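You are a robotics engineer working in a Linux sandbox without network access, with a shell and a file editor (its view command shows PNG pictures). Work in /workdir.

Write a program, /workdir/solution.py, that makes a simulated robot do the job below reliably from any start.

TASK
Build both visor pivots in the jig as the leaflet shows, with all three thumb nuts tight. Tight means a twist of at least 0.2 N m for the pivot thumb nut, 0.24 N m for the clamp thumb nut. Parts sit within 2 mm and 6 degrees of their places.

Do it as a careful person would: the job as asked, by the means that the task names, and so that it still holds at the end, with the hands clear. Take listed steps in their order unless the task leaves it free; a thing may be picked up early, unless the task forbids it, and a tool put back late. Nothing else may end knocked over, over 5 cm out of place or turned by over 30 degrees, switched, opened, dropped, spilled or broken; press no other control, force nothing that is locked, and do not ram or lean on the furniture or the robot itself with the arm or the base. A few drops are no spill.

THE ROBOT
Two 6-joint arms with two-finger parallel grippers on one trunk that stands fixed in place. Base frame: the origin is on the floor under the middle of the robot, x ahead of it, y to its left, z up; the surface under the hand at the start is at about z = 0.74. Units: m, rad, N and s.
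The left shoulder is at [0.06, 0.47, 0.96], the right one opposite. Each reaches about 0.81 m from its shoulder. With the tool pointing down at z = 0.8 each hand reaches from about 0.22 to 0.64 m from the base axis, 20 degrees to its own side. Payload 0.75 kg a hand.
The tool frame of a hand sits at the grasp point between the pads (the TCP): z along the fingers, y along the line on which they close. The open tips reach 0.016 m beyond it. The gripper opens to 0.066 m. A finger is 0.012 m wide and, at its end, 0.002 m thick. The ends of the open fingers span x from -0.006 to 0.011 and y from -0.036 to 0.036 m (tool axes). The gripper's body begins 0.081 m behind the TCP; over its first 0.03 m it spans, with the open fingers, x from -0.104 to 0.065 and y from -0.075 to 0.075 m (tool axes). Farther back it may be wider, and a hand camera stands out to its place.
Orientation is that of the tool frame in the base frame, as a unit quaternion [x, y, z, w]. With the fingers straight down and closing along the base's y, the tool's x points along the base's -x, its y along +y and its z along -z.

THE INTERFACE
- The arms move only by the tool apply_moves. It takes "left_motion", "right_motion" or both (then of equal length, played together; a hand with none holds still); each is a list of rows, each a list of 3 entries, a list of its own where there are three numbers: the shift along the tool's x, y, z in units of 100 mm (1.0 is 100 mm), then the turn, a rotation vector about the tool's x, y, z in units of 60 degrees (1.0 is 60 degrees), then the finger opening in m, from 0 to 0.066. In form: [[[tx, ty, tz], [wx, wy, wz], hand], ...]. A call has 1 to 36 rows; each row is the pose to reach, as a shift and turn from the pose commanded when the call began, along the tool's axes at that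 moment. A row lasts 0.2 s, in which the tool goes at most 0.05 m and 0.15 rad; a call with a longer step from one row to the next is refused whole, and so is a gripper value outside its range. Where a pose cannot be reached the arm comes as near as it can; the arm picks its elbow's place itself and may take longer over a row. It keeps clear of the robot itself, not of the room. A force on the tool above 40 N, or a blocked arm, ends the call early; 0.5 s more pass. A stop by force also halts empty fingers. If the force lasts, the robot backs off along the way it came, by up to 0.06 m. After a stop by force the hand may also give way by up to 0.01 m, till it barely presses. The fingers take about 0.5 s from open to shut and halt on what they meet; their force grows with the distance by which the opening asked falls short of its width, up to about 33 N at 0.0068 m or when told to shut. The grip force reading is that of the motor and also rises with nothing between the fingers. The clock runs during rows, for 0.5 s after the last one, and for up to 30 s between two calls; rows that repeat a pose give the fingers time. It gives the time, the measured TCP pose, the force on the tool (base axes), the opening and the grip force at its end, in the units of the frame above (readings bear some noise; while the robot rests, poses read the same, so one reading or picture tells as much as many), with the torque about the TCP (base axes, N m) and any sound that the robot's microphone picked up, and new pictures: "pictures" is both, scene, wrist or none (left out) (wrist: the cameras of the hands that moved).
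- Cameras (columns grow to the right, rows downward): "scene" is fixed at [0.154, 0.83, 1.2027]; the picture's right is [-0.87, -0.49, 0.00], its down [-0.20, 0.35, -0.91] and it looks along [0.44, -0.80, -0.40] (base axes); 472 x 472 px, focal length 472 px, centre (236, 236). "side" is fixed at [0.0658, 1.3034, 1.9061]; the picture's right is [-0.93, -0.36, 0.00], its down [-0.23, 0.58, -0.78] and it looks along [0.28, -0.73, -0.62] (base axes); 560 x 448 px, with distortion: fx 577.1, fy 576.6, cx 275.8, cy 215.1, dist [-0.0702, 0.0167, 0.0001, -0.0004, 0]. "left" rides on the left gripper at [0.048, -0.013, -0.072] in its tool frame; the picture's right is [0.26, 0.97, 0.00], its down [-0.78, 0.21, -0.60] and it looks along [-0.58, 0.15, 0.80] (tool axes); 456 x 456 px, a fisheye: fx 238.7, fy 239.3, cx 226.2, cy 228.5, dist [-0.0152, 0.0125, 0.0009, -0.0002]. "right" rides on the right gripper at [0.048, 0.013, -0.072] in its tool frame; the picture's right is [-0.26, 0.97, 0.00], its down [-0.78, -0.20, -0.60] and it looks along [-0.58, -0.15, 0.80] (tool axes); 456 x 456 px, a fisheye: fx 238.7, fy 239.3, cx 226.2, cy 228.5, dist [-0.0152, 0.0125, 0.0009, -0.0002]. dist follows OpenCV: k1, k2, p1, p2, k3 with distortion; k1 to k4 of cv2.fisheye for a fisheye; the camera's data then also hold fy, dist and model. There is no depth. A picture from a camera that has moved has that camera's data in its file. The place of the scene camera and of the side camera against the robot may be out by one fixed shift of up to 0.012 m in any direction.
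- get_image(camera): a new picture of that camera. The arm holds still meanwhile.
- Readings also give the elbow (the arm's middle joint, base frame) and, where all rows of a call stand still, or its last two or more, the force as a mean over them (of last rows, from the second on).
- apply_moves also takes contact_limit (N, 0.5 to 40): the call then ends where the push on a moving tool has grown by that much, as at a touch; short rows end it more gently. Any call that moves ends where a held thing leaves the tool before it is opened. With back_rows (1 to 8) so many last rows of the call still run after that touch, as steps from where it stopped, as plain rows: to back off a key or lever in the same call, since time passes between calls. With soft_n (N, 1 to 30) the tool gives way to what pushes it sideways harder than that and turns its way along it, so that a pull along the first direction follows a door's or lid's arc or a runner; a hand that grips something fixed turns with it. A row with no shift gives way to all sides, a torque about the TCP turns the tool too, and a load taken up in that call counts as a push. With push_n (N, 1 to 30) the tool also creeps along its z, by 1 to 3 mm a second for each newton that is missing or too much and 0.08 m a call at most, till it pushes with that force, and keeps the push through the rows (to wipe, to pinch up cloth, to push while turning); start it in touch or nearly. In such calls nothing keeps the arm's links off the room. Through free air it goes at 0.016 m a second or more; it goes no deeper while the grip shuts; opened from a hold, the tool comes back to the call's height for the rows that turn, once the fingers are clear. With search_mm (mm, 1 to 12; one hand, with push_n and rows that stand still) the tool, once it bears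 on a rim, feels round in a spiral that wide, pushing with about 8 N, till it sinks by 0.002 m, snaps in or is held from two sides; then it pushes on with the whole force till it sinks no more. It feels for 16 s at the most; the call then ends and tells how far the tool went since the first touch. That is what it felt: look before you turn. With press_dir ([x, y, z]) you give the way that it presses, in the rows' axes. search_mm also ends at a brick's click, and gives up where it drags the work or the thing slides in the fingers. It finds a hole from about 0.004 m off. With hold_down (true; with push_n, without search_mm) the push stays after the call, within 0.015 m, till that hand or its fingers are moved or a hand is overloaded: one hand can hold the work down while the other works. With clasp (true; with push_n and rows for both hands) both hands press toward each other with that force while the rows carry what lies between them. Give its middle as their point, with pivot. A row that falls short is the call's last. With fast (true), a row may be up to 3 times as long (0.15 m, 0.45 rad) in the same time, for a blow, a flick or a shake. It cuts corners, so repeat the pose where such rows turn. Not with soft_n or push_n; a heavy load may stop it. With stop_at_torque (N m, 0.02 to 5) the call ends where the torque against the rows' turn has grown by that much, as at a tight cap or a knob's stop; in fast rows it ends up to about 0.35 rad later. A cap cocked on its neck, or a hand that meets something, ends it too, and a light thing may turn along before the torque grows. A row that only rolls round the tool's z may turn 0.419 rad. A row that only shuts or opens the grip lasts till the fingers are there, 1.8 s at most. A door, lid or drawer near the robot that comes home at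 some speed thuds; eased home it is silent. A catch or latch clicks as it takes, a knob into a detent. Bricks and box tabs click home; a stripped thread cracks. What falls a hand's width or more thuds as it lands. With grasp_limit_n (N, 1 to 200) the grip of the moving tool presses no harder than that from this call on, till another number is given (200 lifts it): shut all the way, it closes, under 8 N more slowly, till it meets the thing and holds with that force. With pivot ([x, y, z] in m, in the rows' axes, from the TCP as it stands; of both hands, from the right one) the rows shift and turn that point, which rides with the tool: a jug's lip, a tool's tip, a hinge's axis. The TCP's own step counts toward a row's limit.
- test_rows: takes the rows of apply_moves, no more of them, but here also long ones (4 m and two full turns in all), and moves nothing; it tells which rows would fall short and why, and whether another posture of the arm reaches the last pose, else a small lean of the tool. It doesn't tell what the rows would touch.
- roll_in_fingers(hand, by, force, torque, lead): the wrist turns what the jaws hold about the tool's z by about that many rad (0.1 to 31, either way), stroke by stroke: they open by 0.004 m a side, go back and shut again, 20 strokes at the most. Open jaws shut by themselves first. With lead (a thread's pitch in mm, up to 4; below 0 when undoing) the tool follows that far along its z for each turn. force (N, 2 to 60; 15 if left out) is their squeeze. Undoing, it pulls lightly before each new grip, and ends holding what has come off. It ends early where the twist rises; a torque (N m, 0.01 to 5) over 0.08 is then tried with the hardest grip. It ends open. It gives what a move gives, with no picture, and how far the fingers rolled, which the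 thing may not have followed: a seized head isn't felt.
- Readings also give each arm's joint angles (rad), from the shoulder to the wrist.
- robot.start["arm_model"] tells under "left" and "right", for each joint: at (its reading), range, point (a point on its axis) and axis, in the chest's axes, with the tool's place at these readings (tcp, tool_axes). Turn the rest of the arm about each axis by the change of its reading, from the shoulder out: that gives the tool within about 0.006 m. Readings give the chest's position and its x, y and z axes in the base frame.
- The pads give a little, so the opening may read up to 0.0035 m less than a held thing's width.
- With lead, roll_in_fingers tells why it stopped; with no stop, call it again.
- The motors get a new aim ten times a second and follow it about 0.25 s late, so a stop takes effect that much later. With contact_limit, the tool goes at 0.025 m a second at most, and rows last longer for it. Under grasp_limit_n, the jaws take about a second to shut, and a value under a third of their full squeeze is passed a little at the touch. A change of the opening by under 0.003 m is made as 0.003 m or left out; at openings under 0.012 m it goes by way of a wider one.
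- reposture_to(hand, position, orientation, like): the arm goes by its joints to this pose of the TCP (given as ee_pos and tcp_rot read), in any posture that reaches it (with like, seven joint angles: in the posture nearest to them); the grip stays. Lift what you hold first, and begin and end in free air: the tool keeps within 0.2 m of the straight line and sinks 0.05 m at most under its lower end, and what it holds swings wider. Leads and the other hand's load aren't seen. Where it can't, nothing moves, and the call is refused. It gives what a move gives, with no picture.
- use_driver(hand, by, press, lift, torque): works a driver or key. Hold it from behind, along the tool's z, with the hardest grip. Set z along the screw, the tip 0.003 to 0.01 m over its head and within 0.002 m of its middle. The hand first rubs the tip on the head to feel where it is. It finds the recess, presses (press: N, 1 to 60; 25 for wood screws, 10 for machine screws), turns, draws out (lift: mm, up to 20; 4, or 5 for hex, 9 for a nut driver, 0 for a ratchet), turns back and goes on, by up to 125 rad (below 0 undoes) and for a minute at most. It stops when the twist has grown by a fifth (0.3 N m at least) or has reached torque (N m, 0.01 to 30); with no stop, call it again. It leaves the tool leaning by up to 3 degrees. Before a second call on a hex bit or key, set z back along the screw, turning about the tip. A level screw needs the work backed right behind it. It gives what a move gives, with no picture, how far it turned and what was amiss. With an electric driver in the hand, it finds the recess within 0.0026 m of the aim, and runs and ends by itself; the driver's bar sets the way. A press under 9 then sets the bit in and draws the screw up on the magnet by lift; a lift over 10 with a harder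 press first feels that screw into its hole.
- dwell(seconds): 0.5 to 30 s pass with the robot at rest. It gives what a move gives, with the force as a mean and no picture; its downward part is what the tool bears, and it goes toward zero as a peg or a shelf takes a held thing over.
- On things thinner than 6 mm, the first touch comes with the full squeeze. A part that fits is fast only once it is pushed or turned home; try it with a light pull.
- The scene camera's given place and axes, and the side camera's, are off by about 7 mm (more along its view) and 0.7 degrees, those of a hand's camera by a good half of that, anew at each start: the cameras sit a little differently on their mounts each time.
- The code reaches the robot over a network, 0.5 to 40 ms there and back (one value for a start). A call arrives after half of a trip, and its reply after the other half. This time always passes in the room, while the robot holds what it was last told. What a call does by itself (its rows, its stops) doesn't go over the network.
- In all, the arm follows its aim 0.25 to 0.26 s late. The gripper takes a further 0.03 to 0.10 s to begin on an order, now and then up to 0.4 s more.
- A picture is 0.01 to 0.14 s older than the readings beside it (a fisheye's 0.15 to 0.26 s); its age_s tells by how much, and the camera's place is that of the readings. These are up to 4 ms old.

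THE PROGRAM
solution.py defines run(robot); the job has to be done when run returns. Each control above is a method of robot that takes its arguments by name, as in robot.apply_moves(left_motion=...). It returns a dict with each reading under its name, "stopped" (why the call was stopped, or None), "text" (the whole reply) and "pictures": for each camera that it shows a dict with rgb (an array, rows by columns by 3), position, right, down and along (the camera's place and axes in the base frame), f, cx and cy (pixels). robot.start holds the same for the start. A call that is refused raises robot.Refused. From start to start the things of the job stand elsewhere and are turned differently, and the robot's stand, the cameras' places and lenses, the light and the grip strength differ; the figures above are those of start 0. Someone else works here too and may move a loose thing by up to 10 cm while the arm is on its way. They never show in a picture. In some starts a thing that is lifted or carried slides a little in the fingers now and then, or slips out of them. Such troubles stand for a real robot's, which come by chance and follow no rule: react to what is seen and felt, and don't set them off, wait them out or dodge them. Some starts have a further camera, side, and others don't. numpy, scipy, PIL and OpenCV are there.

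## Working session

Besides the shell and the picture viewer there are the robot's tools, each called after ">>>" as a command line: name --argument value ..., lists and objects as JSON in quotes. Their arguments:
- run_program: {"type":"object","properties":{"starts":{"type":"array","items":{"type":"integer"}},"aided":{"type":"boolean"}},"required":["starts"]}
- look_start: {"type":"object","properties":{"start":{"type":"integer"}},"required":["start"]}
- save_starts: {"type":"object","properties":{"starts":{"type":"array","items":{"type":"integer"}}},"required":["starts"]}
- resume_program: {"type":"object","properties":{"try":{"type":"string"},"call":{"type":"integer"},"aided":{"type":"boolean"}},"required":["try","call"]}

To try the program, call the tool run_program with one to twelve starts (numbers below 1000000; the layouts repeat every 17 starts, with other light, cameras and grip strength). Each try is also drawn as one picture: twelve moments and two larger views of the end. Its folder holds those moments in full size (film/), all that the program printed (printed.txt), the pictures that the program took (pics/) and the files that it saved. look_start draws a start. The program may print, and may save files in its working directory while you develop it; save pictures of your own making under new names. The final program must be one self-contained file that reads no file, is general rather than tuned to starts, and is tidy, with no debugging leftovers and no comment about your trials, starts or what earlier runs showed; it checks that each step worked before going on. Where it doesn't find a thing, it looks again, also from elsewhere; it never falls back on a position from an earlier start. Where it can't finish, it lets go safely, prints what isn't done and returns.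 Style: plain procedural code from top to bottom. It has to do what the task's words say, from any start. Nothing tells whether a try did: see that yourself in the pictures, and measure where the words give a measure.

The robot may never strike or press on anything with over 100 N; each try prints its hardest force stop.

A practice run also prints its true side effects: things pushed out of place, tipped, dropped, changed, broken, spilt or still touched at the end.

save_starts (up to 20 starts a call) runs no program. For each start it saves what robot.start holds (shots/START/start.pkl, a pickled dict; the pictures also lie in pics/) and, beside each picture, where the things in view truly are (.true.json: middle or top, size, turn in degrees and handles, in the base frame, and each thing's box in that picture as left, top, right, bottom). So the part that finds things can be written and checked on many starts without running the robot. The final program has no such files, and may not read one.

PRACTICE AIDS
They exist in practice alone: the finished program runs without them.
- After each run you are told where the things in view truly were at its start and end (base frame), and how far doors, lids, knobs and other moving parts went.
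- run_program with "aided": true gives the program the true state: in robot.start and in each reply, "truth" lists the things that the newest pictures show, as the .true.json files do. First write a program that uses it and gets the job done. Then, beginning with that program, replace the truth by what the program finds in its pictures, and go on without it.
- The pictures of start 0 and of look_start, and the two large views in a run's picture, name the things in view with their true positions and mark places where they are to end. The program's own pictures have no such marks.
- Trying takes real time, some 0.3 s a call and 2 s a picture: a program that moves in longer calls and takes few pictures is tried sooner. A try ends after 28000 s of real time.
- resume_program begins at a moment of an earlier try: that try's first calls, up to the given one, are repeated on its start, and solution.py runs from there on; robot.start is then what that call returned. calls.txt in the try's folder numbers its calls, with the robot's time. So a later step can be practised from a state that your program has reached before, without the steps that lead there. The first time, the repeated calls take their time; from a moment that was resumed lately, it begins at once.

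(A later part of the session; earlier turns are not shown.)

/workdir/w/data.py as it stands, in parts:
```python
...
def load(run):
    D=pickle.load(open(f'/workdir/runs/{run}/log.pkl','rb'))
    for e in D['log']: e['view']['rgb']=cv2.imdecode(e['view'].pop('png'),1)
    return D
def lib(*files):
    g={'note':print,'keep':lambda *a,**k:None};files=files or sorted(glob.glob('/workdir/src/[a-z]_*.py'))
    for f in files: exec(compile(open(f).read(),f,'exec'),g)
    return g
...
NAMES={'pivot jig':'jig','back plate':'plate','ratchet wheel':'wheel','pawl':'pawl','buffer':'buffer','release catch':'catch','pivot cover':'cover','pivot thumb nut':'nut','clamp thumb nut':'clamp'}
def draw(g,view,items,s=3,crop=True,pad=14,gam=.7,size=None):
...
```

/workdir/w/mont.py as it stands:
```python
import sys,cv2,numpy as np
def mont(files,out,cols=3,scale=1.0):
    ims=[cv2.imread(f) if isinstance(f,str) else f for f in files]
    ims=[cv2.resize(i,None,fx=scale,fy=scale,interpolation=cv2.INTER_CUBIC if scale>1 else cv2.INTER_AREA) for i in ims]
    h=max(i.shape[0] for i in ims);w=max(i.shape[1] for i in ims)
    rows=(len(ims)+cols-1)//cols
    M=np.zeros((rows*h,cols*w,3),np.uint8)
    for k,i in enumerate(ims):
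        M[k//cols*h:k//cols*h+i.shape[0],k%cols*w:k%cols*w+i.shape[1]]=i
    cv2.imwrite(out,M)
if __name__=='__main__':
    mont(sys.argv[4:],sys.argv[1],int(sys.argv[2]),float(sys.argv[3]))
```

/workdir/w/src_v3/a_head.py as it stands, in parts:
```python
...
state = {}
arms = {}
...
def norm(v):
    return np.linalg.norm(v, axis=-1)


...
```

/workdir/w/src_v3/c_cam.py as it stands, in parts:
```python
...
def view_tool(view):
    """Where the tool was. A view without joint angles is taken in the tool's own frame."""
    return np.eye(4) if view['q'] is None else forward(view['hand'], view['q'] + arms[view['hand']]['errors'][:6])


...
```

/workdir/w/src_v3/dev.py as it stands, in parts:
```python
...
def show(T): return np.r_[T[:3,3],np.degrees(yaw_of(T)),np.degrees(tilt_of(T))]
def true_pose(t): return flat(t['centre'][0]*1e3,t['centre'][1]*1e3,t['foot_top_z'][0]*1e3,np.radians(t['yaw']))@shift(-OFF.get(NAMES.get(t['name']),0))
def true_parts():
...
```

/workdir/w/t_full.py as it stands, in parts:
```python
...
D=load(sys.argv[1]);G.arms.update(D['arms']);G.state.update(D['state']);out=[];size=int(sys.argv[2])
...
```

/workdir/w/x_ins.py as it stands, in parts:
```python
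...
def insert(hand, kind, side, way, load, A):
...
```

```bash
cd /workdir && python w/dbg.py 017_start36 0 999 'found|next|again|arrive|risen|placed|twist|stroke|TRUE clamp|left|right|mount' | cut -c1-170 | head -230
```

```text
46 calibration 23 [1.5 3.2 2 1.9 2.3 3.4 1.6 2.5 1.7 1.8 1.8 4.5 1 1.3 3.7 1.6 0.9 2.7 6.5 3.7 3.5 1.8 5.1]
46 126s ===== ('plate', 0)
49 159s examine plate [326.2 405.2 748 9.1 0] [747.6 1] True 0.72
50 take left plate [-0.1 -0.4 0 -0.4 -0.2 -0.9] 0.79
53 > apply_moves ['stopped in row 5 (left hand): the held thing left the tool; the commanded pose is now the meas {i .74}
53 168s MISHAP the plate slipped out of the fingers
77 jig at [487.5 205 740 24 0]
77 214s ===== ('plate', 0) {w[-3.2 1.9 0.2 | 0 0 -1] .7}
81 234s examine plate [324.1 403.9 748 9.2 0] [747.5 0.6] True 0.71
82 take left plate [-0.2 -0.3 0 -0.2 -0.6 0.3] 0.79
86 hover [1.1 -0.5 20.1 -6 4.4 1] {i .75} {i .73} {w[-1.6 0.1 -0.6 | -2 0 1] .79}
87 p6.0 aim[0 0] miss[1.3 -1.6 1.1] tilt[-10 -4] Fz12.3 {i .74} {w .86}
88 p6.0 aim[0 0] miss[-2.4 -1.1 1.3] tilt[1 -5] Fz13.1 {i[-2.4 0.1 -0.5 | 5 -6 -1] .74} {w .8}
89 p6.0 aim[0 0] miss[1.4 -1.5 2.1] tilt[-3 -2] Fz7.6 {i .75} {w[-0.6 0.8 -1.1 | 1 -3 -0] .7}
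90 p6.0 aim[0 0] miss[-1.7 -0.2 -1.7] tilt[3 -3] Fz4.1 {i .75} {w[1.6 0 -0.1 | -2 2 1] .73}
91 p6.0 aim[0 0] miss[-0.3 0.6 -3.9] tilt[0 2] Fz2.9 {i .75} {w[-1.2 -0.8 1 | 1 -0 -0] .86}
92 home [-0.1 0.8 1.5 0.1 2.4 -1] F [-6.5 2.3 4.9]
96 TRUE plate 0 [-0.7 0.1 0 0 0 -0] 0 {w[0.6 0.4 -1.4 | -1 -2 -0] .74}
96 265s ===== ('plate', 1)
99 274s examine plate [340.9 -83.8 748 -86.4 0] [748.4 0.1] True 0.74
99 274s lay aside right plate grip [17.5 0 18.8 0 0] to [346.5 23.4 759.8 0 0]
101 take right plate [-0.3 -0.3 0 -0.3 -0.3 -2.5] 0.84
111 306s examine plate [325.7 23.8 740 0.2 0] [738.3 0.2] True 0.79 {i .8}
112 take left plate [-0.7 -0.1 -0.1 -0.2 0.9 -1.9] 0.54
117 hover [0.6 -2.2 17.7 3.1 -3.2 -2.1] {i[1.2 -0.2 -1 | -0 -6 5] .75} {i .66} {w .64}
118 p6.0 aim[0 0] miss[1 -1.1 -3.5] tilt[-6 -9] Fz2.6 {i .69} {w .65}
119 home [0.8 -0.8 0.9 -4.3 -7.9 1.9] F [-0.3 -0.5 6.9]
123 TRUE plate 1 [0.2 -0.3 0 0 0 0] 0 {w[0 0.4 -1.5 | 2 1 -5] .67}
123 331s ===== ('clamp', 0)
128 347s examine clamp [442.6 -26.9 747.1 179.9 27.4] [747.6 27.4] False 0.67
128 347s lay aside right clamp grip [0 10.1 17.5 90 30] to [412.4 31.4 758.5 180 30]
130 take right clamp [0.4 -0.4 0.3 0 0 0] 0.69
144 388s examine clamp [420.6 31.8 740 0 0] [736.7 1.6] True 0.8 {i .68}
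145 take left clamp [-0.7 1.1 0 0.1 0 0] 0.67
151 hover [0 0.5 24.8 15.3 32.3 -788.5] {i[-1.5 -1.7 -0.2 | 3 12 -0] .52} {i[0.3 0.3 -0.4 | 2 25 0] .57} {w[-1.5 0.2 2.2 | -2 -3 5] .61}
152 p16.5 aim[0 0] miss[-0.2 1.1 -4.7] tilt[10 14] Fz1.9 {i .59} {w .6}
153 home [0.2 0.5 7.5 8.6 13.1 -785.8] F [-1.8 2.1 10.7]
206 > apply_moves ['stopped in row 6 (left hand): the torque grew by the amount asked; the commanded pose is now t {w .7} {w .7} {w .69} {w .68} {w .7} {w .69} {w .69} {w
217 > apply_moves ['stopped in row 2 (left hand): the torque grew by the amount asked; the commanded pose is now t {w .67}
232 > apply_moves ['stopped in row 3 (left hand): the torque grew by the amount asked; the commanded pose is now t {w .65}
247 > apply_moves ['stopped in row 3 (left hand): the torque grew by the amount asked; the commanded pose is now t {w .65}
263 560s ===== ('pawl', 0) {w .65}
265 567s examine pawl [396.2 526.8 748 138.8 0] [746.4 1.4] True 0.8
267 take left pawl [-1.2 -0.4 0 0 0 1.3] 0.68
273 hover [0.7 1.4 19 -0.4 8 -0.9] {i .72} {i .73} {w .82}
274 p7.6 aim[0 0] miss[-0.5 0.2 -2.7] tilt[4 4] Fz3.2 {i .68} {w .82}
275 home [-0.3 0.2 1.3 4.2 4.3 -3.5] F [-0.4 0.3 7.2]
279 TRUE pawl 0 [0.2 -0.7 0.5 0 0 -1] 0 {w .73}
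279 TRUE pawl 0 [0.2 -0.7 0.5 0 0 -1] 0
279 592s ===== ('pawl', 1)
282 601s examine pawl [395.7 -182.6 748 25 0] [747.2 0.8] True 0.83
282 601s lay aside right pawl grip [1 0 19.3 0 0] to [294.5 -44.6 760.3 90 0]
283 take right pawl [-0.7 -0.1 0 -0.1 0 -0.7] 0.69
292 624s examine pawl [293.8 -45.1 740 90.4 0] [739.4 0.6] True 0.83 {i .63}
294 take left pawl [3.9 2.4 0 0 -0.1 10] 0.67
299 hover [-0.7 -1.7 19.8 6.5 7.4 -0.4] {i[-0.1 0.4 -0.2 | -0 -42 -8] .6} {i .74} {w .69}
300 p7.6 aim[0 0] miss[-0.8 1.4 2.3] tilt[10 8] Fz12.9 {i .76} {w .67}
301 p7.6 aim[0 0] miss[-1.4 1.3 2.5] tilt[7 0] Fz11.1 {i .76} {w .68}
302 p7.6 aim[0 0] miss[-0.5 1.1 2.5] tilt[9 6] Fz11.3 {i .76} {w .67}
303 p7.6 aim[0 -0.2] miss[-0.9 0.4 2.2] tilt[5 6] Fz9.4 {i .78} {w .62}
304 p7.6 aim[0.2 -0.2] miss[0 0.6 2.4] tilt[7 1] Fz12.6 {i .77} {w .62}
305 p7.6 aim[0.2 -0.4] miss[0 0.5 2.6] tilt[6 1] Fz11.2 {i .76} {w .61}
306 p7.6 aim[0.2 -0.6] miss[-1 0.6 2.4] tilt[6 2] Fz12.4 {i .78} {w .63}
307 p7.6 aim[0.2 -0.6] miss[-0.4 -0.3 2.2] tilt[6 2] Fz13 {i .77} {w .62}
308 p7.6 aim[0.6 -0.4] miss[1.5 0.2 -2.6] tilt[-1 -3] Fz3 {i .75} {w .61}
309 home [1.4 0.3 2.1 -1.3 -3.2 -1.5] F [-3.4 2.3 9]
313 TRUE pawl 1 [0.2 -0.7 0.5 0 0 -1] 0 {w .68}
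313 TRUE pawl 1 [0.2 -0.7 0.5 0 0 -1] 0
313 674s ===== ('buffer', 0)
316 686s examine buffer [589 394.4 740 0 0] [740.3 0.3] True 0.85
317 take left buffer [-0.6 0.6 0 0 0 -0] 0.84
322 hover [2.5 -1 22 11.4 6.5 -1572.4] {i[1.6 0.1 0.1 | 0 -2 0] .75} {i .66} {w .59}
323 p7.6 aim[0 0] miss[0.3 0.7 0.3] tilt[9 11] Fz8.1 {i .61} {w .59}
324 p7.6 aim[-0.2 -0.2] miss[-0.3 0 0.6] tilt[-1 2] Fz8.5 {i .69} {w .58}
325 p7.6 aim[0.4 -0.6] miss[0.2 0.2 0.7] tilt[-2 0] Fz7.4 {i .72} {w .6}
326 p7.6 aim[0.2 -0.8] miss[-0.1 -0.7 0.7] tilt[6 8] Fz8.1 {i .61} {w .59}
327 p7.6 aim[1 -0.4] miss[1.4 -0.2 0.8] tilt[-1 -5] Fz8.2 {i .66} {w .6}
328 p7.6 aim[-1 0.4] miss[-0.3 0.6 0.9] tilt[-0 -5] Fz7.1 {i .62} {w .59}
329 p7.6 aim[-1.2 -0.2] miss[-1.4 -0.4 1] tilt[15 17] Fz7.6 {i .67} {w .6}
330 p7.6 aim[0.6 -1] miss[1.3 -0.7 1.2] tilt[4 -2] Fz7.8 {i .65} {w .59}
331 p7.6 aim[0 -1.2] miss[0.5 -1.5 1.3] tilt[0 -6] Fz8 {i .62} {w .59}
332 p7.6 aim[-1.2 0.8] miss[-0.8 0.8 1.5] tilt[-5 -12] Fz11 {i .64} {w .61}
333 p7.6 aim[1 1] miss[1.4 1 1.3] tilt[0 -0] Fz9.1 {i .62} {w .6}
334 p7.6 aim[-0.6 -1.2] miss[-0.3 -1.7 1.5] tilt[-2 -4] Fz9.6 {i .62} {w .57}
335 p7.6 aim[0.2 1.6] miss[1.6 2 1.7] tilt[-1 -8] Fz9.1 {i .66} {w .6}
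336 p7.6 aim[0 1.6] miss[0.2 1 1.8] tilt[-7 -10] Fz9.2 {i .62} {w .6}
336 739s MISHAP the buffer does not go onto its pin
362 jig at [487.5 205 740 24 0]
362 791s ===== ('buffer', 0) {w[-3.8 1 1.1 | 0 1 -10] .66}
366 812s examine buffer [501 304.7 740 0 0] [741.6 2.2] True 0.87
367 take left buffer [-0.1 -0.3 0 0 0 -0] 0.85
371 hover [1.2 -2.2 21.8 -3.4 5.4 -1585.9] {i .68} {i .79} {w[-1.6 2.4 -1.4 | 0 -3 9] .58}
372 p7.6 aim[0 0] miss[-0.5 -0.8 1.3] tilt[-1 -1] Fz9 {i .69} {w .59}
373 p7.6 aim[0.2 0.2] miss[0.3 -0.2 1.5] tilt[0 -4] Fz8.1 {i .78} {w .58}
374 p7.6 aim[-0.2 0.6] miss[-0.4 -0.6 1.6] tilt[-4 -7] Fz7.8 {i .77} {w .59}
375 p7.6 aim[-0.2 0.6] miss[0 0.2 1.7] tilt[0 2] Fz7.9 {i .83} {w .59}
376 p7.6 aim[-0.6 0.8] miss[-0.6 0.3 1.7] tilt[-5 -6] Fz9.6 {i .78} {w .6}
377 p7.6 aim[0.8 0.6] miss[1 0.1 1.7] tilt[-5 -6] Fz11.4 {i .79} {w .6}
378 p7.6 aim[0.2 1.2] miss[0.9 1.2 1.6] tilt[-2 -1] Fz8.8 {i .81} {w .61}
379 p7.6 aim[-0.4 1.2] miss[-0.3 1.2 1.6] tilt[-8 -8] Fz9.5 {i .76} {w .59}
380 p7.6 aim[0.8 -1] miss[1.8 -1.5 1.6] tilt[-10 -16] Fz8.8 {i .77} {w .59}
381 p7.6 aim[0.6 -1.2] miss[-0.1 -1.9 1.5] tilt[-3 -4] Fz8 {i .76} {w .57}
382 p7.6 aim[-1.4 0] miss[-1.5 -0.3 1.6] tilt[-7 -11] Fz8 {i .8} {w .58}
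383 p7.6 aim[0.8 -1] miss[1.7 -1.5 1.5] tilt[2 -2] Fz8.3 {i .8} {w .59}
384 p7.6 aim[0.8 -0.8] miss[1.8 -1.1 1.6] tilt[-2 -6] Fz7.6 {i .8} {w .58}
385 p7.6 aim[0.6 -1] miss[0.4 -1.8 1.6] tilt[-0 -1] Fz8 {i .83} {w .57}
385 865s MISHAP the buffer does not go onto its pin
412 jig at [487.5 205 740 23.8 0]
412 921s ===== ('buffer', 0) {w[-3.8 1 1 | 0 0 -8] .66}
416 941s examine buffer [499.8 304.1 740 0 0] [741.5 2.4] True 0.88
417 take left buffer [0.5 -0.1 0 0 0 -0] 0.82
421 hover [2.2 -2.4 21.5 16 10.8 -1586.2] {i .69} {i .66} {w[-1.9 2.4 -1.9 | 1 -0 10] .55}
422 p7.6 aim[0 0] miss[0.6 0 1.5] tilt[-5 -9] Fz10.7 {i .65} {w[0.9 -0.4 1.5 | -1 -2 -0] .58}
423 p7.6 aim[-0.4 0] miss[0.3 0.7 1.8] tilt[3 -3] Fz7.5 {i .65} {w .58}
424 p7.6 aim[-0.4 -0.2] miss[0.3 0 1.9] tilt[4 1] Fz7.7 {i .7} {w .57}
425 p7.6 aim[-0.6 -0.2] miss[-0.5 -0.8 2.2] tilt[-4 -7] Fz8.3 {i .65} {w .58}
426 p7.6 aim[-0.8 0.4] miss[-0.7 -0.3 2.5] tilt[-4 -11] Fz8.2 {i .7} {w .58}
427 p7.6 aim[-0.8 0.6] miss[0.1 0.2 2.7] tilt[-5 -13] Fz10.2 {i .69} {w .57}
428 p7.6 aim[-0.8 0.8] miss[-0.2 0.4 2.8] tilt[1 -10] Fz9.1 {i .67} {w .58}
429 p7.6 aim[0.6 -1] miss[1 -1.6 1.9] tilt[13 9] Fz8.6 {i .61} {w .57}
430 p7.6 aim[-1 0.8] miss[0 0.1 3] tilt[-8 -12] Fz8.8 {i .66} {w .58}
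431 p7.6 aim[-1 0.8] miss[0.3 -0.8 3] tilt[6 -5] Fz9.4 {i .66} {w .56}
432 p7.6 aim[-1 0.8] miss[-0.6 1 1.1] tilt[-7 -7] Fz6.9 {i .65} {w .59}
433 p7.6 aim[1.4 0.2] miss[0.7 0.3 1.8] tilt[9 6] Fz8.7 {i .65} {w .58}
434 p7.6 aim[-1.4 0.2] miss[-1.2 -0.8 2.5] tilt[6 -2] Fz9.5 {i .64} {w .58}
435 p7.6 aim[-1.4 0.4] miss[-0.7 1.4 -2.3] tilt[-26 -25] Fz3.8 {i[0.1 -0.2 0.2 | 1 -32 0] .65} {w .58}
436 home [-0.1 1.1 2.7 -26.5 -26.3 -1572.2] F [-0.4 0.1 6.4]
440 TRUE buffer 0 [0.3 0.1 0.5 0 0 -110] 0 {w .62}
440 TRUE pawl 0 [-0.2 -0.2 0.5 0 0 5] 0
447 TRUE pawl 0 [1.2 -0.8 0.5 0 0 -0] 0 {w .74} {w .7}
447 1012s ===== ('buffer', 1)
450 1021s examine buffer [483 -265.9 748 0 0] [749.7 2.4] True 0.88
450 1021s lay aside right buffer grip [4 0 19 0 0] to [298.5 -48.6 760 0 0]
451 take right buffer [-0.3 -0.2 0 0 0 -0] 0.83
460 1042s examine buffer [293.7 -49.3 740 0 0] [741.4 2.3] True 0.86 {i .71}
462 take left buffer [-2.7 3.5 0 0 0 0] 0.87
467 hover [0.3 -1.9 19.4 -18.9 12.1 1563.9] {i .67} {i .75} {w .61}
468 p7.6 aim[0 0] miss[0 1.3 2.6] tilt[14 -6] Fz10.1 {i .73} {w .59}
469 p7.6 aim[0 -0.2] miss[-0.9 0.2 2.3] tilt[26 -23] Fz10.7 {i[0.1 0.1 0.1 | 2 -29 0] .7} {w .59}
470 p7.6 aim[0.2 -0.2] miss[-0.5 1.1 2.4] tilt[6 3] Fz12.3 {i .74} {w .61}
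471 p7.6 aim[0.2 -0.2] miss[-0.9 0.7 2.4] tilt[26 -17] Fz13 {i .72} {w .6}
472 p7.6 aim[0.2 -0.2] miss[0.1 0.9 2.5] tilt[19 -10] Fz11.8 {i .75} {w .6}
473 p7.6 aim[0.2 -0.4] miss[0.2 -0.3 2.3] tilt[26 -24] Fz11.1 {i[0.1 0 0.2 | 1 -30 0] .69} {w .6}
474 p7.6 aim[-0.2 -0.8] miss[-0.7 0.3 2.5] tilt[34 -31] Fz12.4 {i[0.2 0.2 0 | -1 -37 0] .69} {w .59}
475 p7.6 aim[1 0] miss[0.5 1.7 2.8] tilt[18 -17] Fz10.3 {i .71} {w .57}
476 p7.6 aim[0.8 -0.2] miss[0.1 0.6 2.8] tilt[24 -16] Fz12 {i .71} {w .57}
477 p7.6 aim[-0.2 -1] miss[-1 0.6 3] tilt[22 -21] Fz12.1 {i .77} {w .56}
478 p7.6 aim[-0.2 -1] miss[-1 -0.1 3.1] tilt[30 -22] Fz13.4 {i[0.2 -0.1 0.1 | 1 -29 0] .83} {w .57}
479 p7.6 aim[0.2 -1] miss[0.8 0 3.1] tilt[21 -18] Fz12.6 {i .88} {w .58}
480 p7.6 aim[-0.2 -1] miss[-0.3 0.8 3.2] tilt[25 -23] Fz11.1 {i .86} {w .59}
481 p7.6 aim[-0.2 -1] miss[-0.3 0.9 3] tilt[30 -22] Fz10.6 {i[0.3 -0.1 0 | -0 -26 0] .83} {w .61}
481 1099s MISHAP the buffer does not go onto its pin
508 jig at [487.5 205 740 23.5 0]
508 1155s ===== ('buffer', 1) {w[-3.7 0.9 1 | -0 -1 -0] .64}
512 1177s examine buffer [431.8 94.6 740 0 0] [740.4 1] True 0.84
513 take left buffer [-1.1 0.9 0 0 0 -0] 0.89
517 hover [-1.4 0.7 21.1 -11.5 7.6 1573.9] {i .88} {i .69} {w[-0.6 1.1 -1 | 2 -0 -1] .6}
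518 p7.6 aim[0 0] miss[-1.3 1.5 1.5] tilt[-2 8] Fz9.3 {i .67} {w .56}
519 p7.6 aim[0 0] miss[-0.6 0.1 1.4] tilt[-4 5] Fz9.9 {i .75} {w .56}
520 p7.6 aim[0.4 -0.2] miss[-0.3 0.5 1.1] tilt[-0 2] Fz8.9 {i .72} {w .56}
521 p7.6 aim[0.4 -0.4] miss[-1 -0.3 1.1] tilt[5 -1] Fz9.3 {i .74} {w .55}
522 p7.6 aim[0.6 -0.2] miss[0.8 0.3 1.1] tilt[-2 2] Fz10.4 {i .74} {w .55}
523 p7.6 aim[0.2 -0.8] miss[-0.7 -0.2 1] tilt[7 -7] Fz10.9 {i .73} {w .55}
524 p7.6 aim[0.4 -0.8] miss[0.4 -0.2 1] tilt[1 -0] Fz8.6 {i .73} {w .56}
525 p7.6 aim[0.2 -1] miss[0 -0.5 1] tilt[2 -4] Fz9.4 {i .71} {w .55}
526 p7.6 aim[0.4 1.2] miss[0.4 1.5 1] tilt[0 0] Fz9.9 {i .69} {w[0.1 -0.5 0 | -0 2 -4] .54}
527 p7.6 aim[0.4 -1.2] miss[0.3 0.1 1] tilt[1 -1] Fz12.2 {i .73} {w .56}
528 p7.6 aim[0.6 -1.2] miss[0.9 0 0.9] tilt[8 -10] Fz15.1 {i .71} {w .56}
529 p7.6 aim[0.2 -1.4] miss[-0.2 -0.6 1.1] tilt[8 -6] Fz9 {i .73} {w .56}
530 p7.6 aim[0.8 -1.2] miss[1.1 -1.5 1] tilt[-0 4] Fz9.4 {i .74} {w .56}
531 p7.6 aim[-0.4 -1.6] miss[-0.4 -2 1.1] tilt[-0 4] Fz9.3 {i .75} {w .55}
531 1229s MISHAP the buffer does not go onto its pin
```

```bash
cd /workdir && cat w/t_log.py w/data.py w/t_full.py
```

```text
"""t_log.py RUN size tags first last"""
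import sys,time;sys.path.insert(0,'w')
from data import *
import os;os.chdir('/tmp')
g=lib(*sorted(glob.glob('/workdir/src/[a-z]_*.py')),'/workdir/src/dev.py');G=type('G',(),g);g['note']=lambda *a:None
D=load(sys.argv[1]);G.arms.update(D['arms']);G.state.update(D['state']);out=[];size=int(sys.argv[2])
for e in D['log']:
    if e['tag'] not in sys.argv[3].split(',') or not int(sys.argv[4])<=e['call']<=int(sys.argv[5]):continue
    v=e['view'];items=[]
    if 'held' in e: items.append((e['kind'],G.view_tool(v)@e['held']))
    if 'pose' in e: items.append((e['kind'],e['pose']))
    if 'jig' in e: items+=[(k,e['jig']@T) for k,T in e['built'][::-1]]+[('jig',e['jig'])]
    im=draw(g,v,items,size=size,pad=int(sys.argv[6]) if len(sys.argv)>6 else 45,crop=bool(items));cv2.putText(im,'%s %d'%(e['tag'],e['call']),(4,14),0,.5,(0,255,255));out.append(im)
mont(out[:24],'/workdir/w/a.png',1520//size)
import pickle,cv2,numpy as np,glob,sys
sys.path.insert(0,'/workdir/w')
from mont import mont
def load(run):
    D=pickle.load(open(f'/workdir/runs/{run}/log.pkl','rb'))
    for e in D['log']: e['view']['rgb']=cv2.imdecode(e['view'].pop('png'),1)
    return D
def lib(*files):
    g={'note':print,'keep':lambda *a,**k:None};files=files or sorted(glob.glob('/workdir/src/[a-z]_*.py'))
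    for f in files: exec(compile(open(f).read(),f,'exec'),g)
    return g
np.set_printoptions(suppress=True,precision=1,linewidth=220)
NAMES={'pivot jig':'jig','back plate':'plate','ratchet wheel':'wheel','pawl':'pawl','buffer':'buffer','release catch':'catch','pivot cover':'cover','pivot thumb nut':'nut','clamp thumb nut':'clamp'}
def draw(g,view,items,s=3,crop=True,pad=14,gam=.7,size=None):
    U=[]
    for kind,T in items:
        rows=g['visible_edges'](kind,T,view,[i for i in items if i[1] is not T]);u=g['project'](view,g['apply'](g['inv'](g['camera'](view))@T,rows[:,:3]));U.append(u)
    u=np.concatenate(U) if U else np.zeros((0,2))
    a,b=(np.maximum(U[0].min(0)-pad,0).astype(int),np.minimum(U[0].max(0)+pad,455).astype(int)) if crop else (np.zeros(2,int),np.array([456,456]))
    if (b-a).min()<5: a,b=np.zeros(2,int),np.array([456,456])
    if size: s=size/(b-a).max()
    im=cv2.resize(view['rgb'][a[1]:b[1],a[0]:b[0],::-1],None,fx=s,fy=s,interpolation=cv2.INTER_CUBIC);im=((im/255.)**gam*255).astype(np.uint8)
    fr=g['is_free'](g['prepare'](view),u)
    for p,f in zip((u-a+.5)*s-.5,fr): cv2.circle(im,(int(round(p[0])),int(round(p[1]))),1 if s>3.5 else 0,(255,0,255) if f else (0,255,0),-1)
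    return im
def setup(g,D):
    g['state'].clear();g['arms'].clear()
    for h in ('left','right'): g['set_up_arm'](h,D['start'])
def truths(D):
    T={}
    for L in [D['start'].get('truth')]+[e['truth'] for e in D['log']]:
        for t in L or []:
            if not any(n==t['name'] and np.linalg.norm(np.array(c)-t['centre'])<.01 for n,c in T): T[t['name'],tuple(t['centre'])]=t
    return list(T.values())
def calibrated(g,r):
    D=load(r);setup(g,D);er,th,fr=pickle.load(open(f'/workdir/runs/{r}/cal.pkl','rb'));g['state']['front']=fr
    for h in er:g['arms'][h].update(er[h])
    return D,th
RUNS=[r.split('/')[-1] for r in sorted(glob.glob('/workdir/runs/00[78]_*'))]
"""t_full.py RUN size calls..."""
import sys,time;sys.path.insert(0,'w')
from data import *
g=lib();G=type('G',(),g);g['note']=lambda *a:None
D=load(sys.argv[1]);G.arms.update(D['arms']);G.state.update(D['state']);out=[];size=int(sys.argv[2])
for e in D['log']:
    if str(e['call']) not in sys.argv[3:]:continue
    v=e['view'];items=[]
    if 'held' in e: items.append((e['kind'],G.view_tool(v)@e['held']))
    if 'pose' in e: items.append((e['kind'],e['pose']))
    if 'jig' in e: items+=[(k,e['jig']@T) for k,T in e['built'][::-1]]+[('jig',e['jig'])]
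    im=draw(g,v,items,size=size,crop=False,gam=.55)[:int(size*.8)];cv2.putText(im,'%s %d'%(e['tag'],e['call']),(4,14),0,.5,(0,255,255));out.append(im)
mont(out[:24],'/workdir/w/a.png',max(1,1900//size))
```

```bash
cd /workdir && export OMP_NUM_THREADS=1 OPENBLAS_NUM_THREADS=1 && sed -i 's/mont(out\[:24\],.\/workdir\/w\/a.png.,max(1,1900\/\/size))/mont(out[:24],"\/workdir\/w\/a.png",max(1,1900\/\/size))/' w/t_full.py && python w/t_full.py 017_start36 912 371 373 && cp w/a.png w/b.png && cat > w/t_crop.py <<'E'
"""t_crop.py RUN size pad calls...   (RUN may be changed inline)"""
import sys,time;sys.path.insert(0,'w')
from data import *
g=lib();G=type('G',(),g);g['note']=lambda *a:None
size=int(sys.argv[1]);pad=int(sys.argv[2]);out=[]
for a in sys.argv[3:]:
    if '_' in a: D=load(a);G.arms.update(D['arms']);G.state.update(D['state']);continue
    raw=a.endswith('r');a=a.rstrip('r')
    for e in [e for e in D['log'] if str(e['call'])==a][:1]:
        v=e['view'];items=[]
        if 'held' in e: items.append((e['kind'],G.view_tool(v)@e['held']))
        if 'pose' in e: items.append((e['kind'],e['pose']))
        if 'jig' in e: items+=[(k,e['jig']@T) for k,T in e['built'][::-1]]+[('jig',e['jig'])]
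        im=draw(g,v,items,size=size,pad=pad,crop=bool(items),dots=not raw);cv2.putText(im,'%s %d'%(e['tag'],e['call']),(4,14),0,.5,(0,255,255));out.append(im)
mont(out[:24],'/workdir/w/a.png',max(1,1600//size))
E
sed -i 's/def draw(g,view,items,s=3,crop=True,pad=14,gam=.7,size=None):/def draw(g,view,items,s=3,crop=True,pad=14,gam=.7,size=None,dots=True):/; s/for p,f in zip((u-a+.5)\*s-.5,fr): cv2.circle/for p,f in zip((u-a+.5)*s-.5,fr) if dots else (): cv2.circle/' w/data.py && python w/t_crop.py 520 55 017_start36 373 373r 435 435r 472 472r
```

```text
(no output)
```

View /workdir/w/b.png

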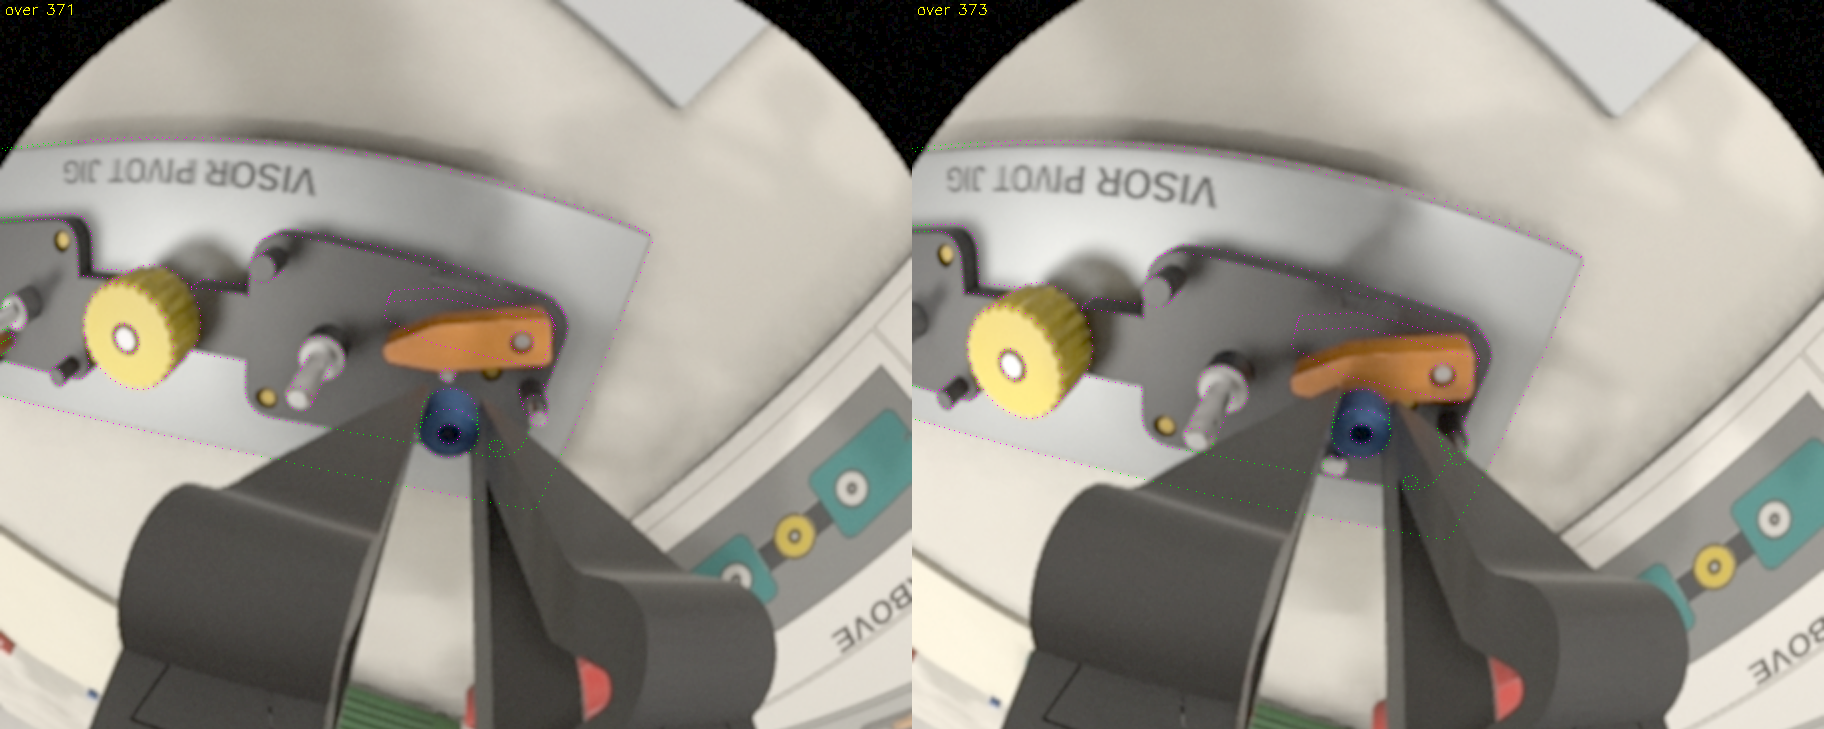

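View /workdir/w/a.png

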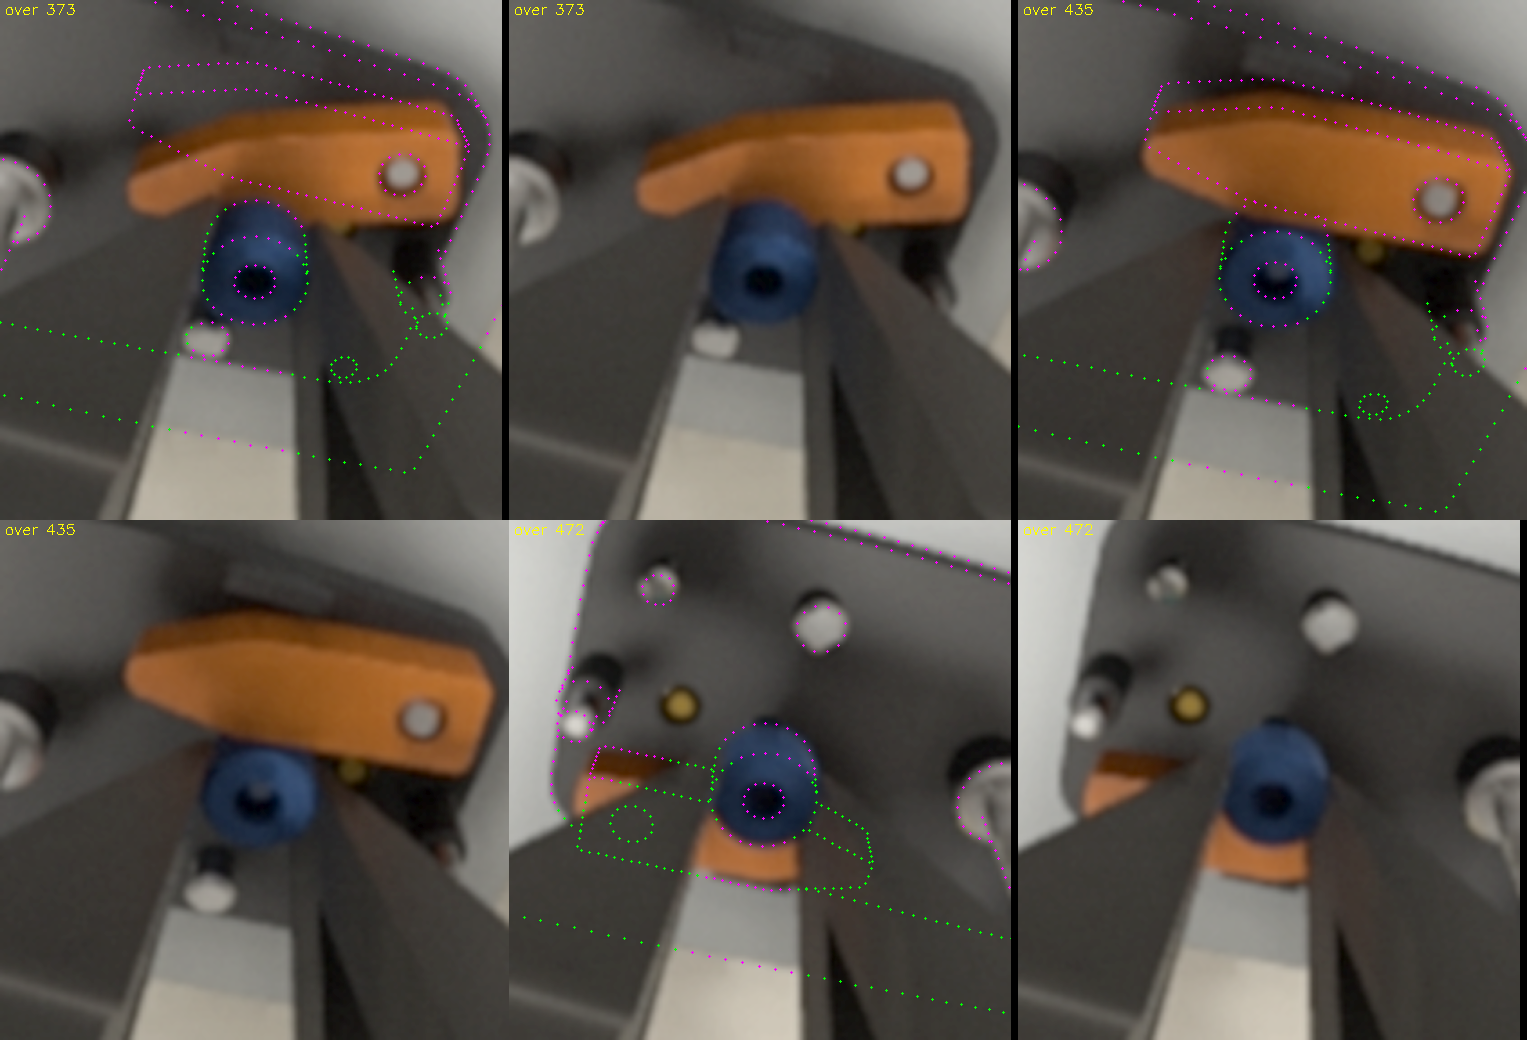

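```bash
cd /workdir && export OMP_NUM_THREADS=1 OPENBLAS_NUM_THREADS=1 && cat > w/t_truth.py <<'E'
import sys;sys.path.insert(0,'w')
from data import *
D=pickle.load(open(f'/workdir/runs/{sys.argv[1]}/log.pkl','rb'));last=None
for e in D['log']:
    L=e['truth'] or [];J=[t for t in L if t['name']=='pivot jig']
    if not J: continue
    s=sorted(((round((t['yaw']-J[0]['yaw']+90)%180-90),t['tilt'],t['foot_top_z'][0]) for t in L if NAMES.get(t['name'])==sys.argv[2] and np.linalg.norm(np.subtract(t['centre'],J[0]['centre']))<.13))
    if s!=last: print(e['call'],e['tag'],e.get('kind'),s,end=' | ')
    last=s
E
python w/t_truth.py 017_start36 pawl; echo; echo; python w/t_truth.py 017_start40 pawl; echo; echo; python w/t_truth.py 017_start35 pawl;  python w/t_crop.py 400 55 017_start36 279r 299r 313r 322r 323r 324r 440r 447r 467r 468r 469r 517r
```

```text
22 survey None [] | 273 over pawl [(0, 1, 0.785)] | 274 over pawl [(0, 1, 0.77)] | 279 placed pawl [(-1, 0, 0.767)] | 299 over pawl [(-1, 0, 0.767), (-1, 2, 0.784)] | 300 over pawl [(-1, 0, 0.767), (-1, 2, 0.775)] | 301 over pawl [(-1, 2, 0.775), (1, 0, 0.767)] | 302 over pawl [(-1, 2, 0.775), (5, 0, 0.767)] | 303 over pawl [(-1, 2, 0.775), (10, 0, 0.767)] | 304 over pawl [(-1, 2, 0.775), (14, 0, 0.767)] | 305 over pawl [(-1, 2, 0.775), (15, 0, 0.767)] | 306 over pawl [(-1, 2, 0.775), (16, 0, 0.767)] | 307 over pawl [(-1, 2, 0.775), (17, 0, 0.767)] | 308 over pawl [(-1, 2, 0.77), (18, 0, 0.767)] | 313 placed pawl [(-1, 0, 0.767), (19, 0, 0.767)] | 325 over buffer [(-2, 0, 0.767), (19, 0, 0.767)] | 329 over buffer [(-2, 0, 0.767), (19, 1, 0.767)] | 332 over buffer [(-2, 0, 0.767), (19, 0, 0.767)] | 333 over buffer [(-2, 0, 0.767), (19, 1, 0.767)] | 335 over buffer [(-2, 0, 0.767), (19, 0, 0.767)] | 372 over buffer [(-2, 0,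 0.767), (19, 1, 0.767)] | 373 over buffer [(-2, 0, 0.767), (19, 0, 0.767)] | 376 over buffer [(-2, 0, 0.767), (19, 1, 0.767)] | 378 over buffer [(-2, 0, 0.767), (19, 0, 0.767)] | 379 over buffer [(-2, 0, 0.767), (19, 1, 0.767)] | 380 over buffer [(-2, 0, 0.767), (19, 2, 0.767)] | 381 over buffer [(-2, 0, 0.767), (19, 1, 0.767)] | 382 over buffer [(-2, 0, 0.767), (18, 1, 0.767)] | 383 over buffer [(-2, 0, 0.767), (18, 2, 0.767)] | 384 over buffer [(-2, 0, 0.767), (18, 1, 0.767)] | 385 over buffer [(-2, 0, 0.767), (17, 1, 0.767)] | 410 survey None [(-2, 0, 0.767), (17, 0, 0.767)] | 422 over buffer [(-2, 0, 0.767), (17, 1, 0.767)] | 426 over buffer [(-2, 0, 0.767), (16, 1, 0.767)] | 429 over buffer [(-2, 0, 0.767), (11, 0, 0.767)] | 430 over buffer [(-2, 0, 0.767), (11, 2, 0.767)] | 431 over buffer [(-2, 0, 0.767), (11, 8, 0.767)] | 432 over buffer [(-2, 0, 0.767), (6, 0, 0.767)] | 433 over buffer [(-2, 0, 0.767), (5, 0, 0.767)] | 447 placed pawl [(-2, 0, 0.767), (0, 0, 0.767)] | 468 over buffer [(-2, 1, 0.767), (0, 0, 0.767)] | 469 over buffer [(0, 0, 0.767), (0, 3, 0.767)] | 470 over buffer [(0, 0, 0.767), (2, 1, 0.767)] | 471 over buffer [(0, 0, 0.767), (2, 2, 0.767)] | 472 over buffer [(1, 0, 0.767), (3, 2, 0.767)] | 473 over buffer [(1, 0, 0.767), (5, 5, 0.767)] | 474 over buffer [(1, 0, 0.767), (5, 2, 0.767)] | 475 over buffer [(2, 0, 0.767), (6, 2, 0.767)] | 476 over buffer [(2, 0, 0.767), (9, 4, 0.767)] | 477 over buffer [(2, 0, 0.767), (11, 3, 0.767)] | 478 over buffer [(3, 0, 0.767), (13, 2, 0.767)] | 480 over buffer [(3, 0, 0.767), (14, 1, 0.767)] | 506 survey None [(4, 0, 0.767), (14, 0, 0.767)] | 518 over buffer [(4, 0, 0.767), (14, 1, 0.767)] | 519 over buffer [(4, 0, 0.767), (14, 2, 0.767)] | 520 over buffer [(4, 0, 0.767), (15, 2, 0.767)] | 523 over buffer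 [(4, 0, 0.767), (15, 1, 0.767)] | 524 over buffer [(4, 0, 0.767), (16, 2, 0.767)] | 525 over buffer [(5, 0, 0.767), (16, 2, 0.767)] | 527 over buffer [(5, 0, 0.767), (16, 1, 0.767)] | 529 over buffer [(5, 0, 0.767), (17, 2, 0.767)] | 530 over buffer [(5, 0, 0.767), (18, 2, 0.767)] | 

22 survey None [] | 243 over pawl [(-1, 0, 0.789)] | 244 over pawl [(0, 0, 0.775)] | 246 over pawl [(0, 1, 0.775)] | 249 over pawl [(-1, 1, 0.772)] | 250 over pawl [(-1, 1, 0.773)] | 251 over pawl [(-1, 1, 0.771)] | 256 placed pawl [(-1, 0, 0.767)] | 265 over pawl [(-1, 0, 0.767), (0, 3, 0.785)] | 266 over pawl [(-1, 0, 0.767), (0, 1, 0.775)] | 267 over pawl [(0, 0, 0.767), (0, 1, 0.775)] | 268 over pawl [(0, 0, 0.775), (4, 0, 0.767)] | 269 over pawl [(0, 0, 0.777), (9, 0, 0.767)] | 271 over pawl [(0, 1, 0.776), (9, 0, 0.767)] | 273 over pawl [(0, 1, 0.778), (9, 0, 0.767)] | 274 over pawl [(0, 1, 0.78), (9, 0, 0.767)] | 275 over pawl [(0, 2, 0.778), (9, 0, 0.767)] | 276 over pawl [(0, 1, 0.777), (9, 0, 0.767)] | 277 over pawl [(0, 1, 0.776), (9, 0, 0.767)] | 278 over pawl [(0, 2, 0.779), (9, 0, 0.767)] | 279 over pawl [(0, 2, 0.781), (9, 0, 0.767)] | 304 survey None [(9, 0, 0.767)] | 316 over pawl [(0, 1, 0.782), (10, 0, 0.767)] | 317 over pawl [(-1, 1, 0.782), (13, 0, 0.767)] | 318 over pawl [(-1, 1, 0.779), (13, 0, 0.767)] | 319 over pawl [(0, 1, 0.781), (13, 0, 0.767)] | 322 over pawl [(0, 1, 0.779), (13, 0, 0.767)] | 324 over pawl [(0, 2, 0.78), (13, 0, 0.767)] | 325 over pawl [(0, 2, 0.781), (13, 0, 0.767)] | 326 over pawl [(0, 2, 0.778), (13, 0, 0.767)] | 327 over pawl [(0, 1, 0.777), (13, 0, 0.767)] | 329 over pawl [(0, 1, 0.778), (13, 0, 0.767)] | 330 over pawl [(0, 2, 0.78), (13, 0, 0.767)] | 355 survey None [(13, 0, 0.767)] | 367 over pawl [(0, 1, 0.783), (13, 0, 0.767)] | 368 over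 pawl [(0, 1, 0.78), (13, 0, 0.767)] | 370 over pawl [(0, 1, 0.781), (13, 0, 0.767)] | 371 over pawl [(0, 1, 0.782), (13, 0, 0.767)] | 372 over pawl [(0, 1, 0.78), (13, 0, 0.767)] | 373 over pawl [(0, 2, 0.779), (13, 0, 0.767)] | 374 over pawl [(-1, 0, 0.78), (13, 0, 0.767)] | 375 over pawl [(-1, 1, 0.778), (13, 0, 0.767)] | 376 over pawl [(0, 1, 0.777), (13, 0, 0.767)] | 377 over pawl [(0, 2, 0.779), (13, 0, 0.767)] | 378 over pawl [(0, 2, 0.778), (13, 0, 0.767)] | 379 over pawl [(0, 2, 0.78), (13, 0, 0.767)] | 380 over pawl [(0, 1, 0.778), (13, 0, 0.767)] | 381 over pawl [(0, 2, 0.781), (13, 0, 0.767)] | 

22 survey None [] | 288 over pawl [(0, 0, 0.785)] | 289 over pawl [(0, 1, 0.775)] | 290 over pawl [(0, 0, 0.775)] | 291 over pawl [(0, 1, 0.775)] | 292 over pawl [(0, 1, 0.771)] | 293 over pawl [(0, 0, 0.77)] | 298 placed pawl [(0, 0, 0.767)] | 307 over pawl [(0, 0, 0.767), (0, 1, 0.79)] | 308 over pawl [(0, 0, 0.767), (0, 1, 0.775)] | 309 over pawl [(-1, 1, 0.775), (0, 0, 0.767)] | 310 over pawl [(-1, 0, 0.767), (-1, 0, 0.772)] | 315 placed pawl [(-1, 0, 0.767), (-1, 0, 0.767)] | 328 over buffer [(-3, 0, 0.767), (-1, 0, 0.767)] | 351 placed buffer [(-3, 0, 0.767), (0, 0, 0.767)] | 363 over catch [(-3, 0, 0.767), (-1, 0, 0.767)] | 370 placed catch [(-3, 0, 0.767), (0, 0, 0.767)] | 385 placed catch [(-3, 0, 0.767), (1, 0, 0.767)] | 402 over wheel [(-3, 0, 0.767), (2, 0, 0.767)] | 405 over wheel [(-3, 0, 0.767), (3, 0, 0.767)] | 437 placed pawl [(-4, 0, 0.767), (-2, 0, 0.767)] | 462 over cover [(-4, 0, 0.767), (-1, 0, 0.767)] | 463 over cover [(-4, 0, 0.767), (1, 0, 0.767)] | 464 over cover [(-4, 0, 0.767), (2, 0, 0.767)] | 465 over cover [(-4, 0, 0.767), (3, 0, 0.767)] | 467 over cover [(-4, 0, 0.767), (4, 0, 0.767)] | 472 over cover [(-4, 0, 0.767), (5, 0, 0.767)] |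 521 over cover [(-4, 0, 0.767), (6, 0, 0.767)] | 524 over cover [(-3, 0, 0.767), (6, 0, 0.767)] | 622 over nut [(-4, 0, 0.767), (6, 0, 0.767)] | 623 over nut [(-3, 0, 0.767), (6, 0, 0.767)] | 625 over nut [(-3, 0, 0.767), (5, 0, 0.767)] | 627 over nut [(-2, 0, 0.767), (5, 0, 0.767)] | 676 over nut [(-3, 0, 0.767), (5, 0, 0.767)] | 682 placed nut [(-2, 0, 0.767), (5, 0, 0.767)] | 687 placed nut [(-3, 0, 0.767), (5, 0, 0.767)] | 698 placed nut [(-2, 0, 0.767), (5, 0, 0.767)] | 709 placed nut [(-3, 0, 0.767), (5, 0, 0.767)] | 852 placed nut [(-3, 0, 0.767), (4, 0, 0.767)] | 863 placed nut [(-3, 0, 0.767), (2, 0, 0.767)] | 
```

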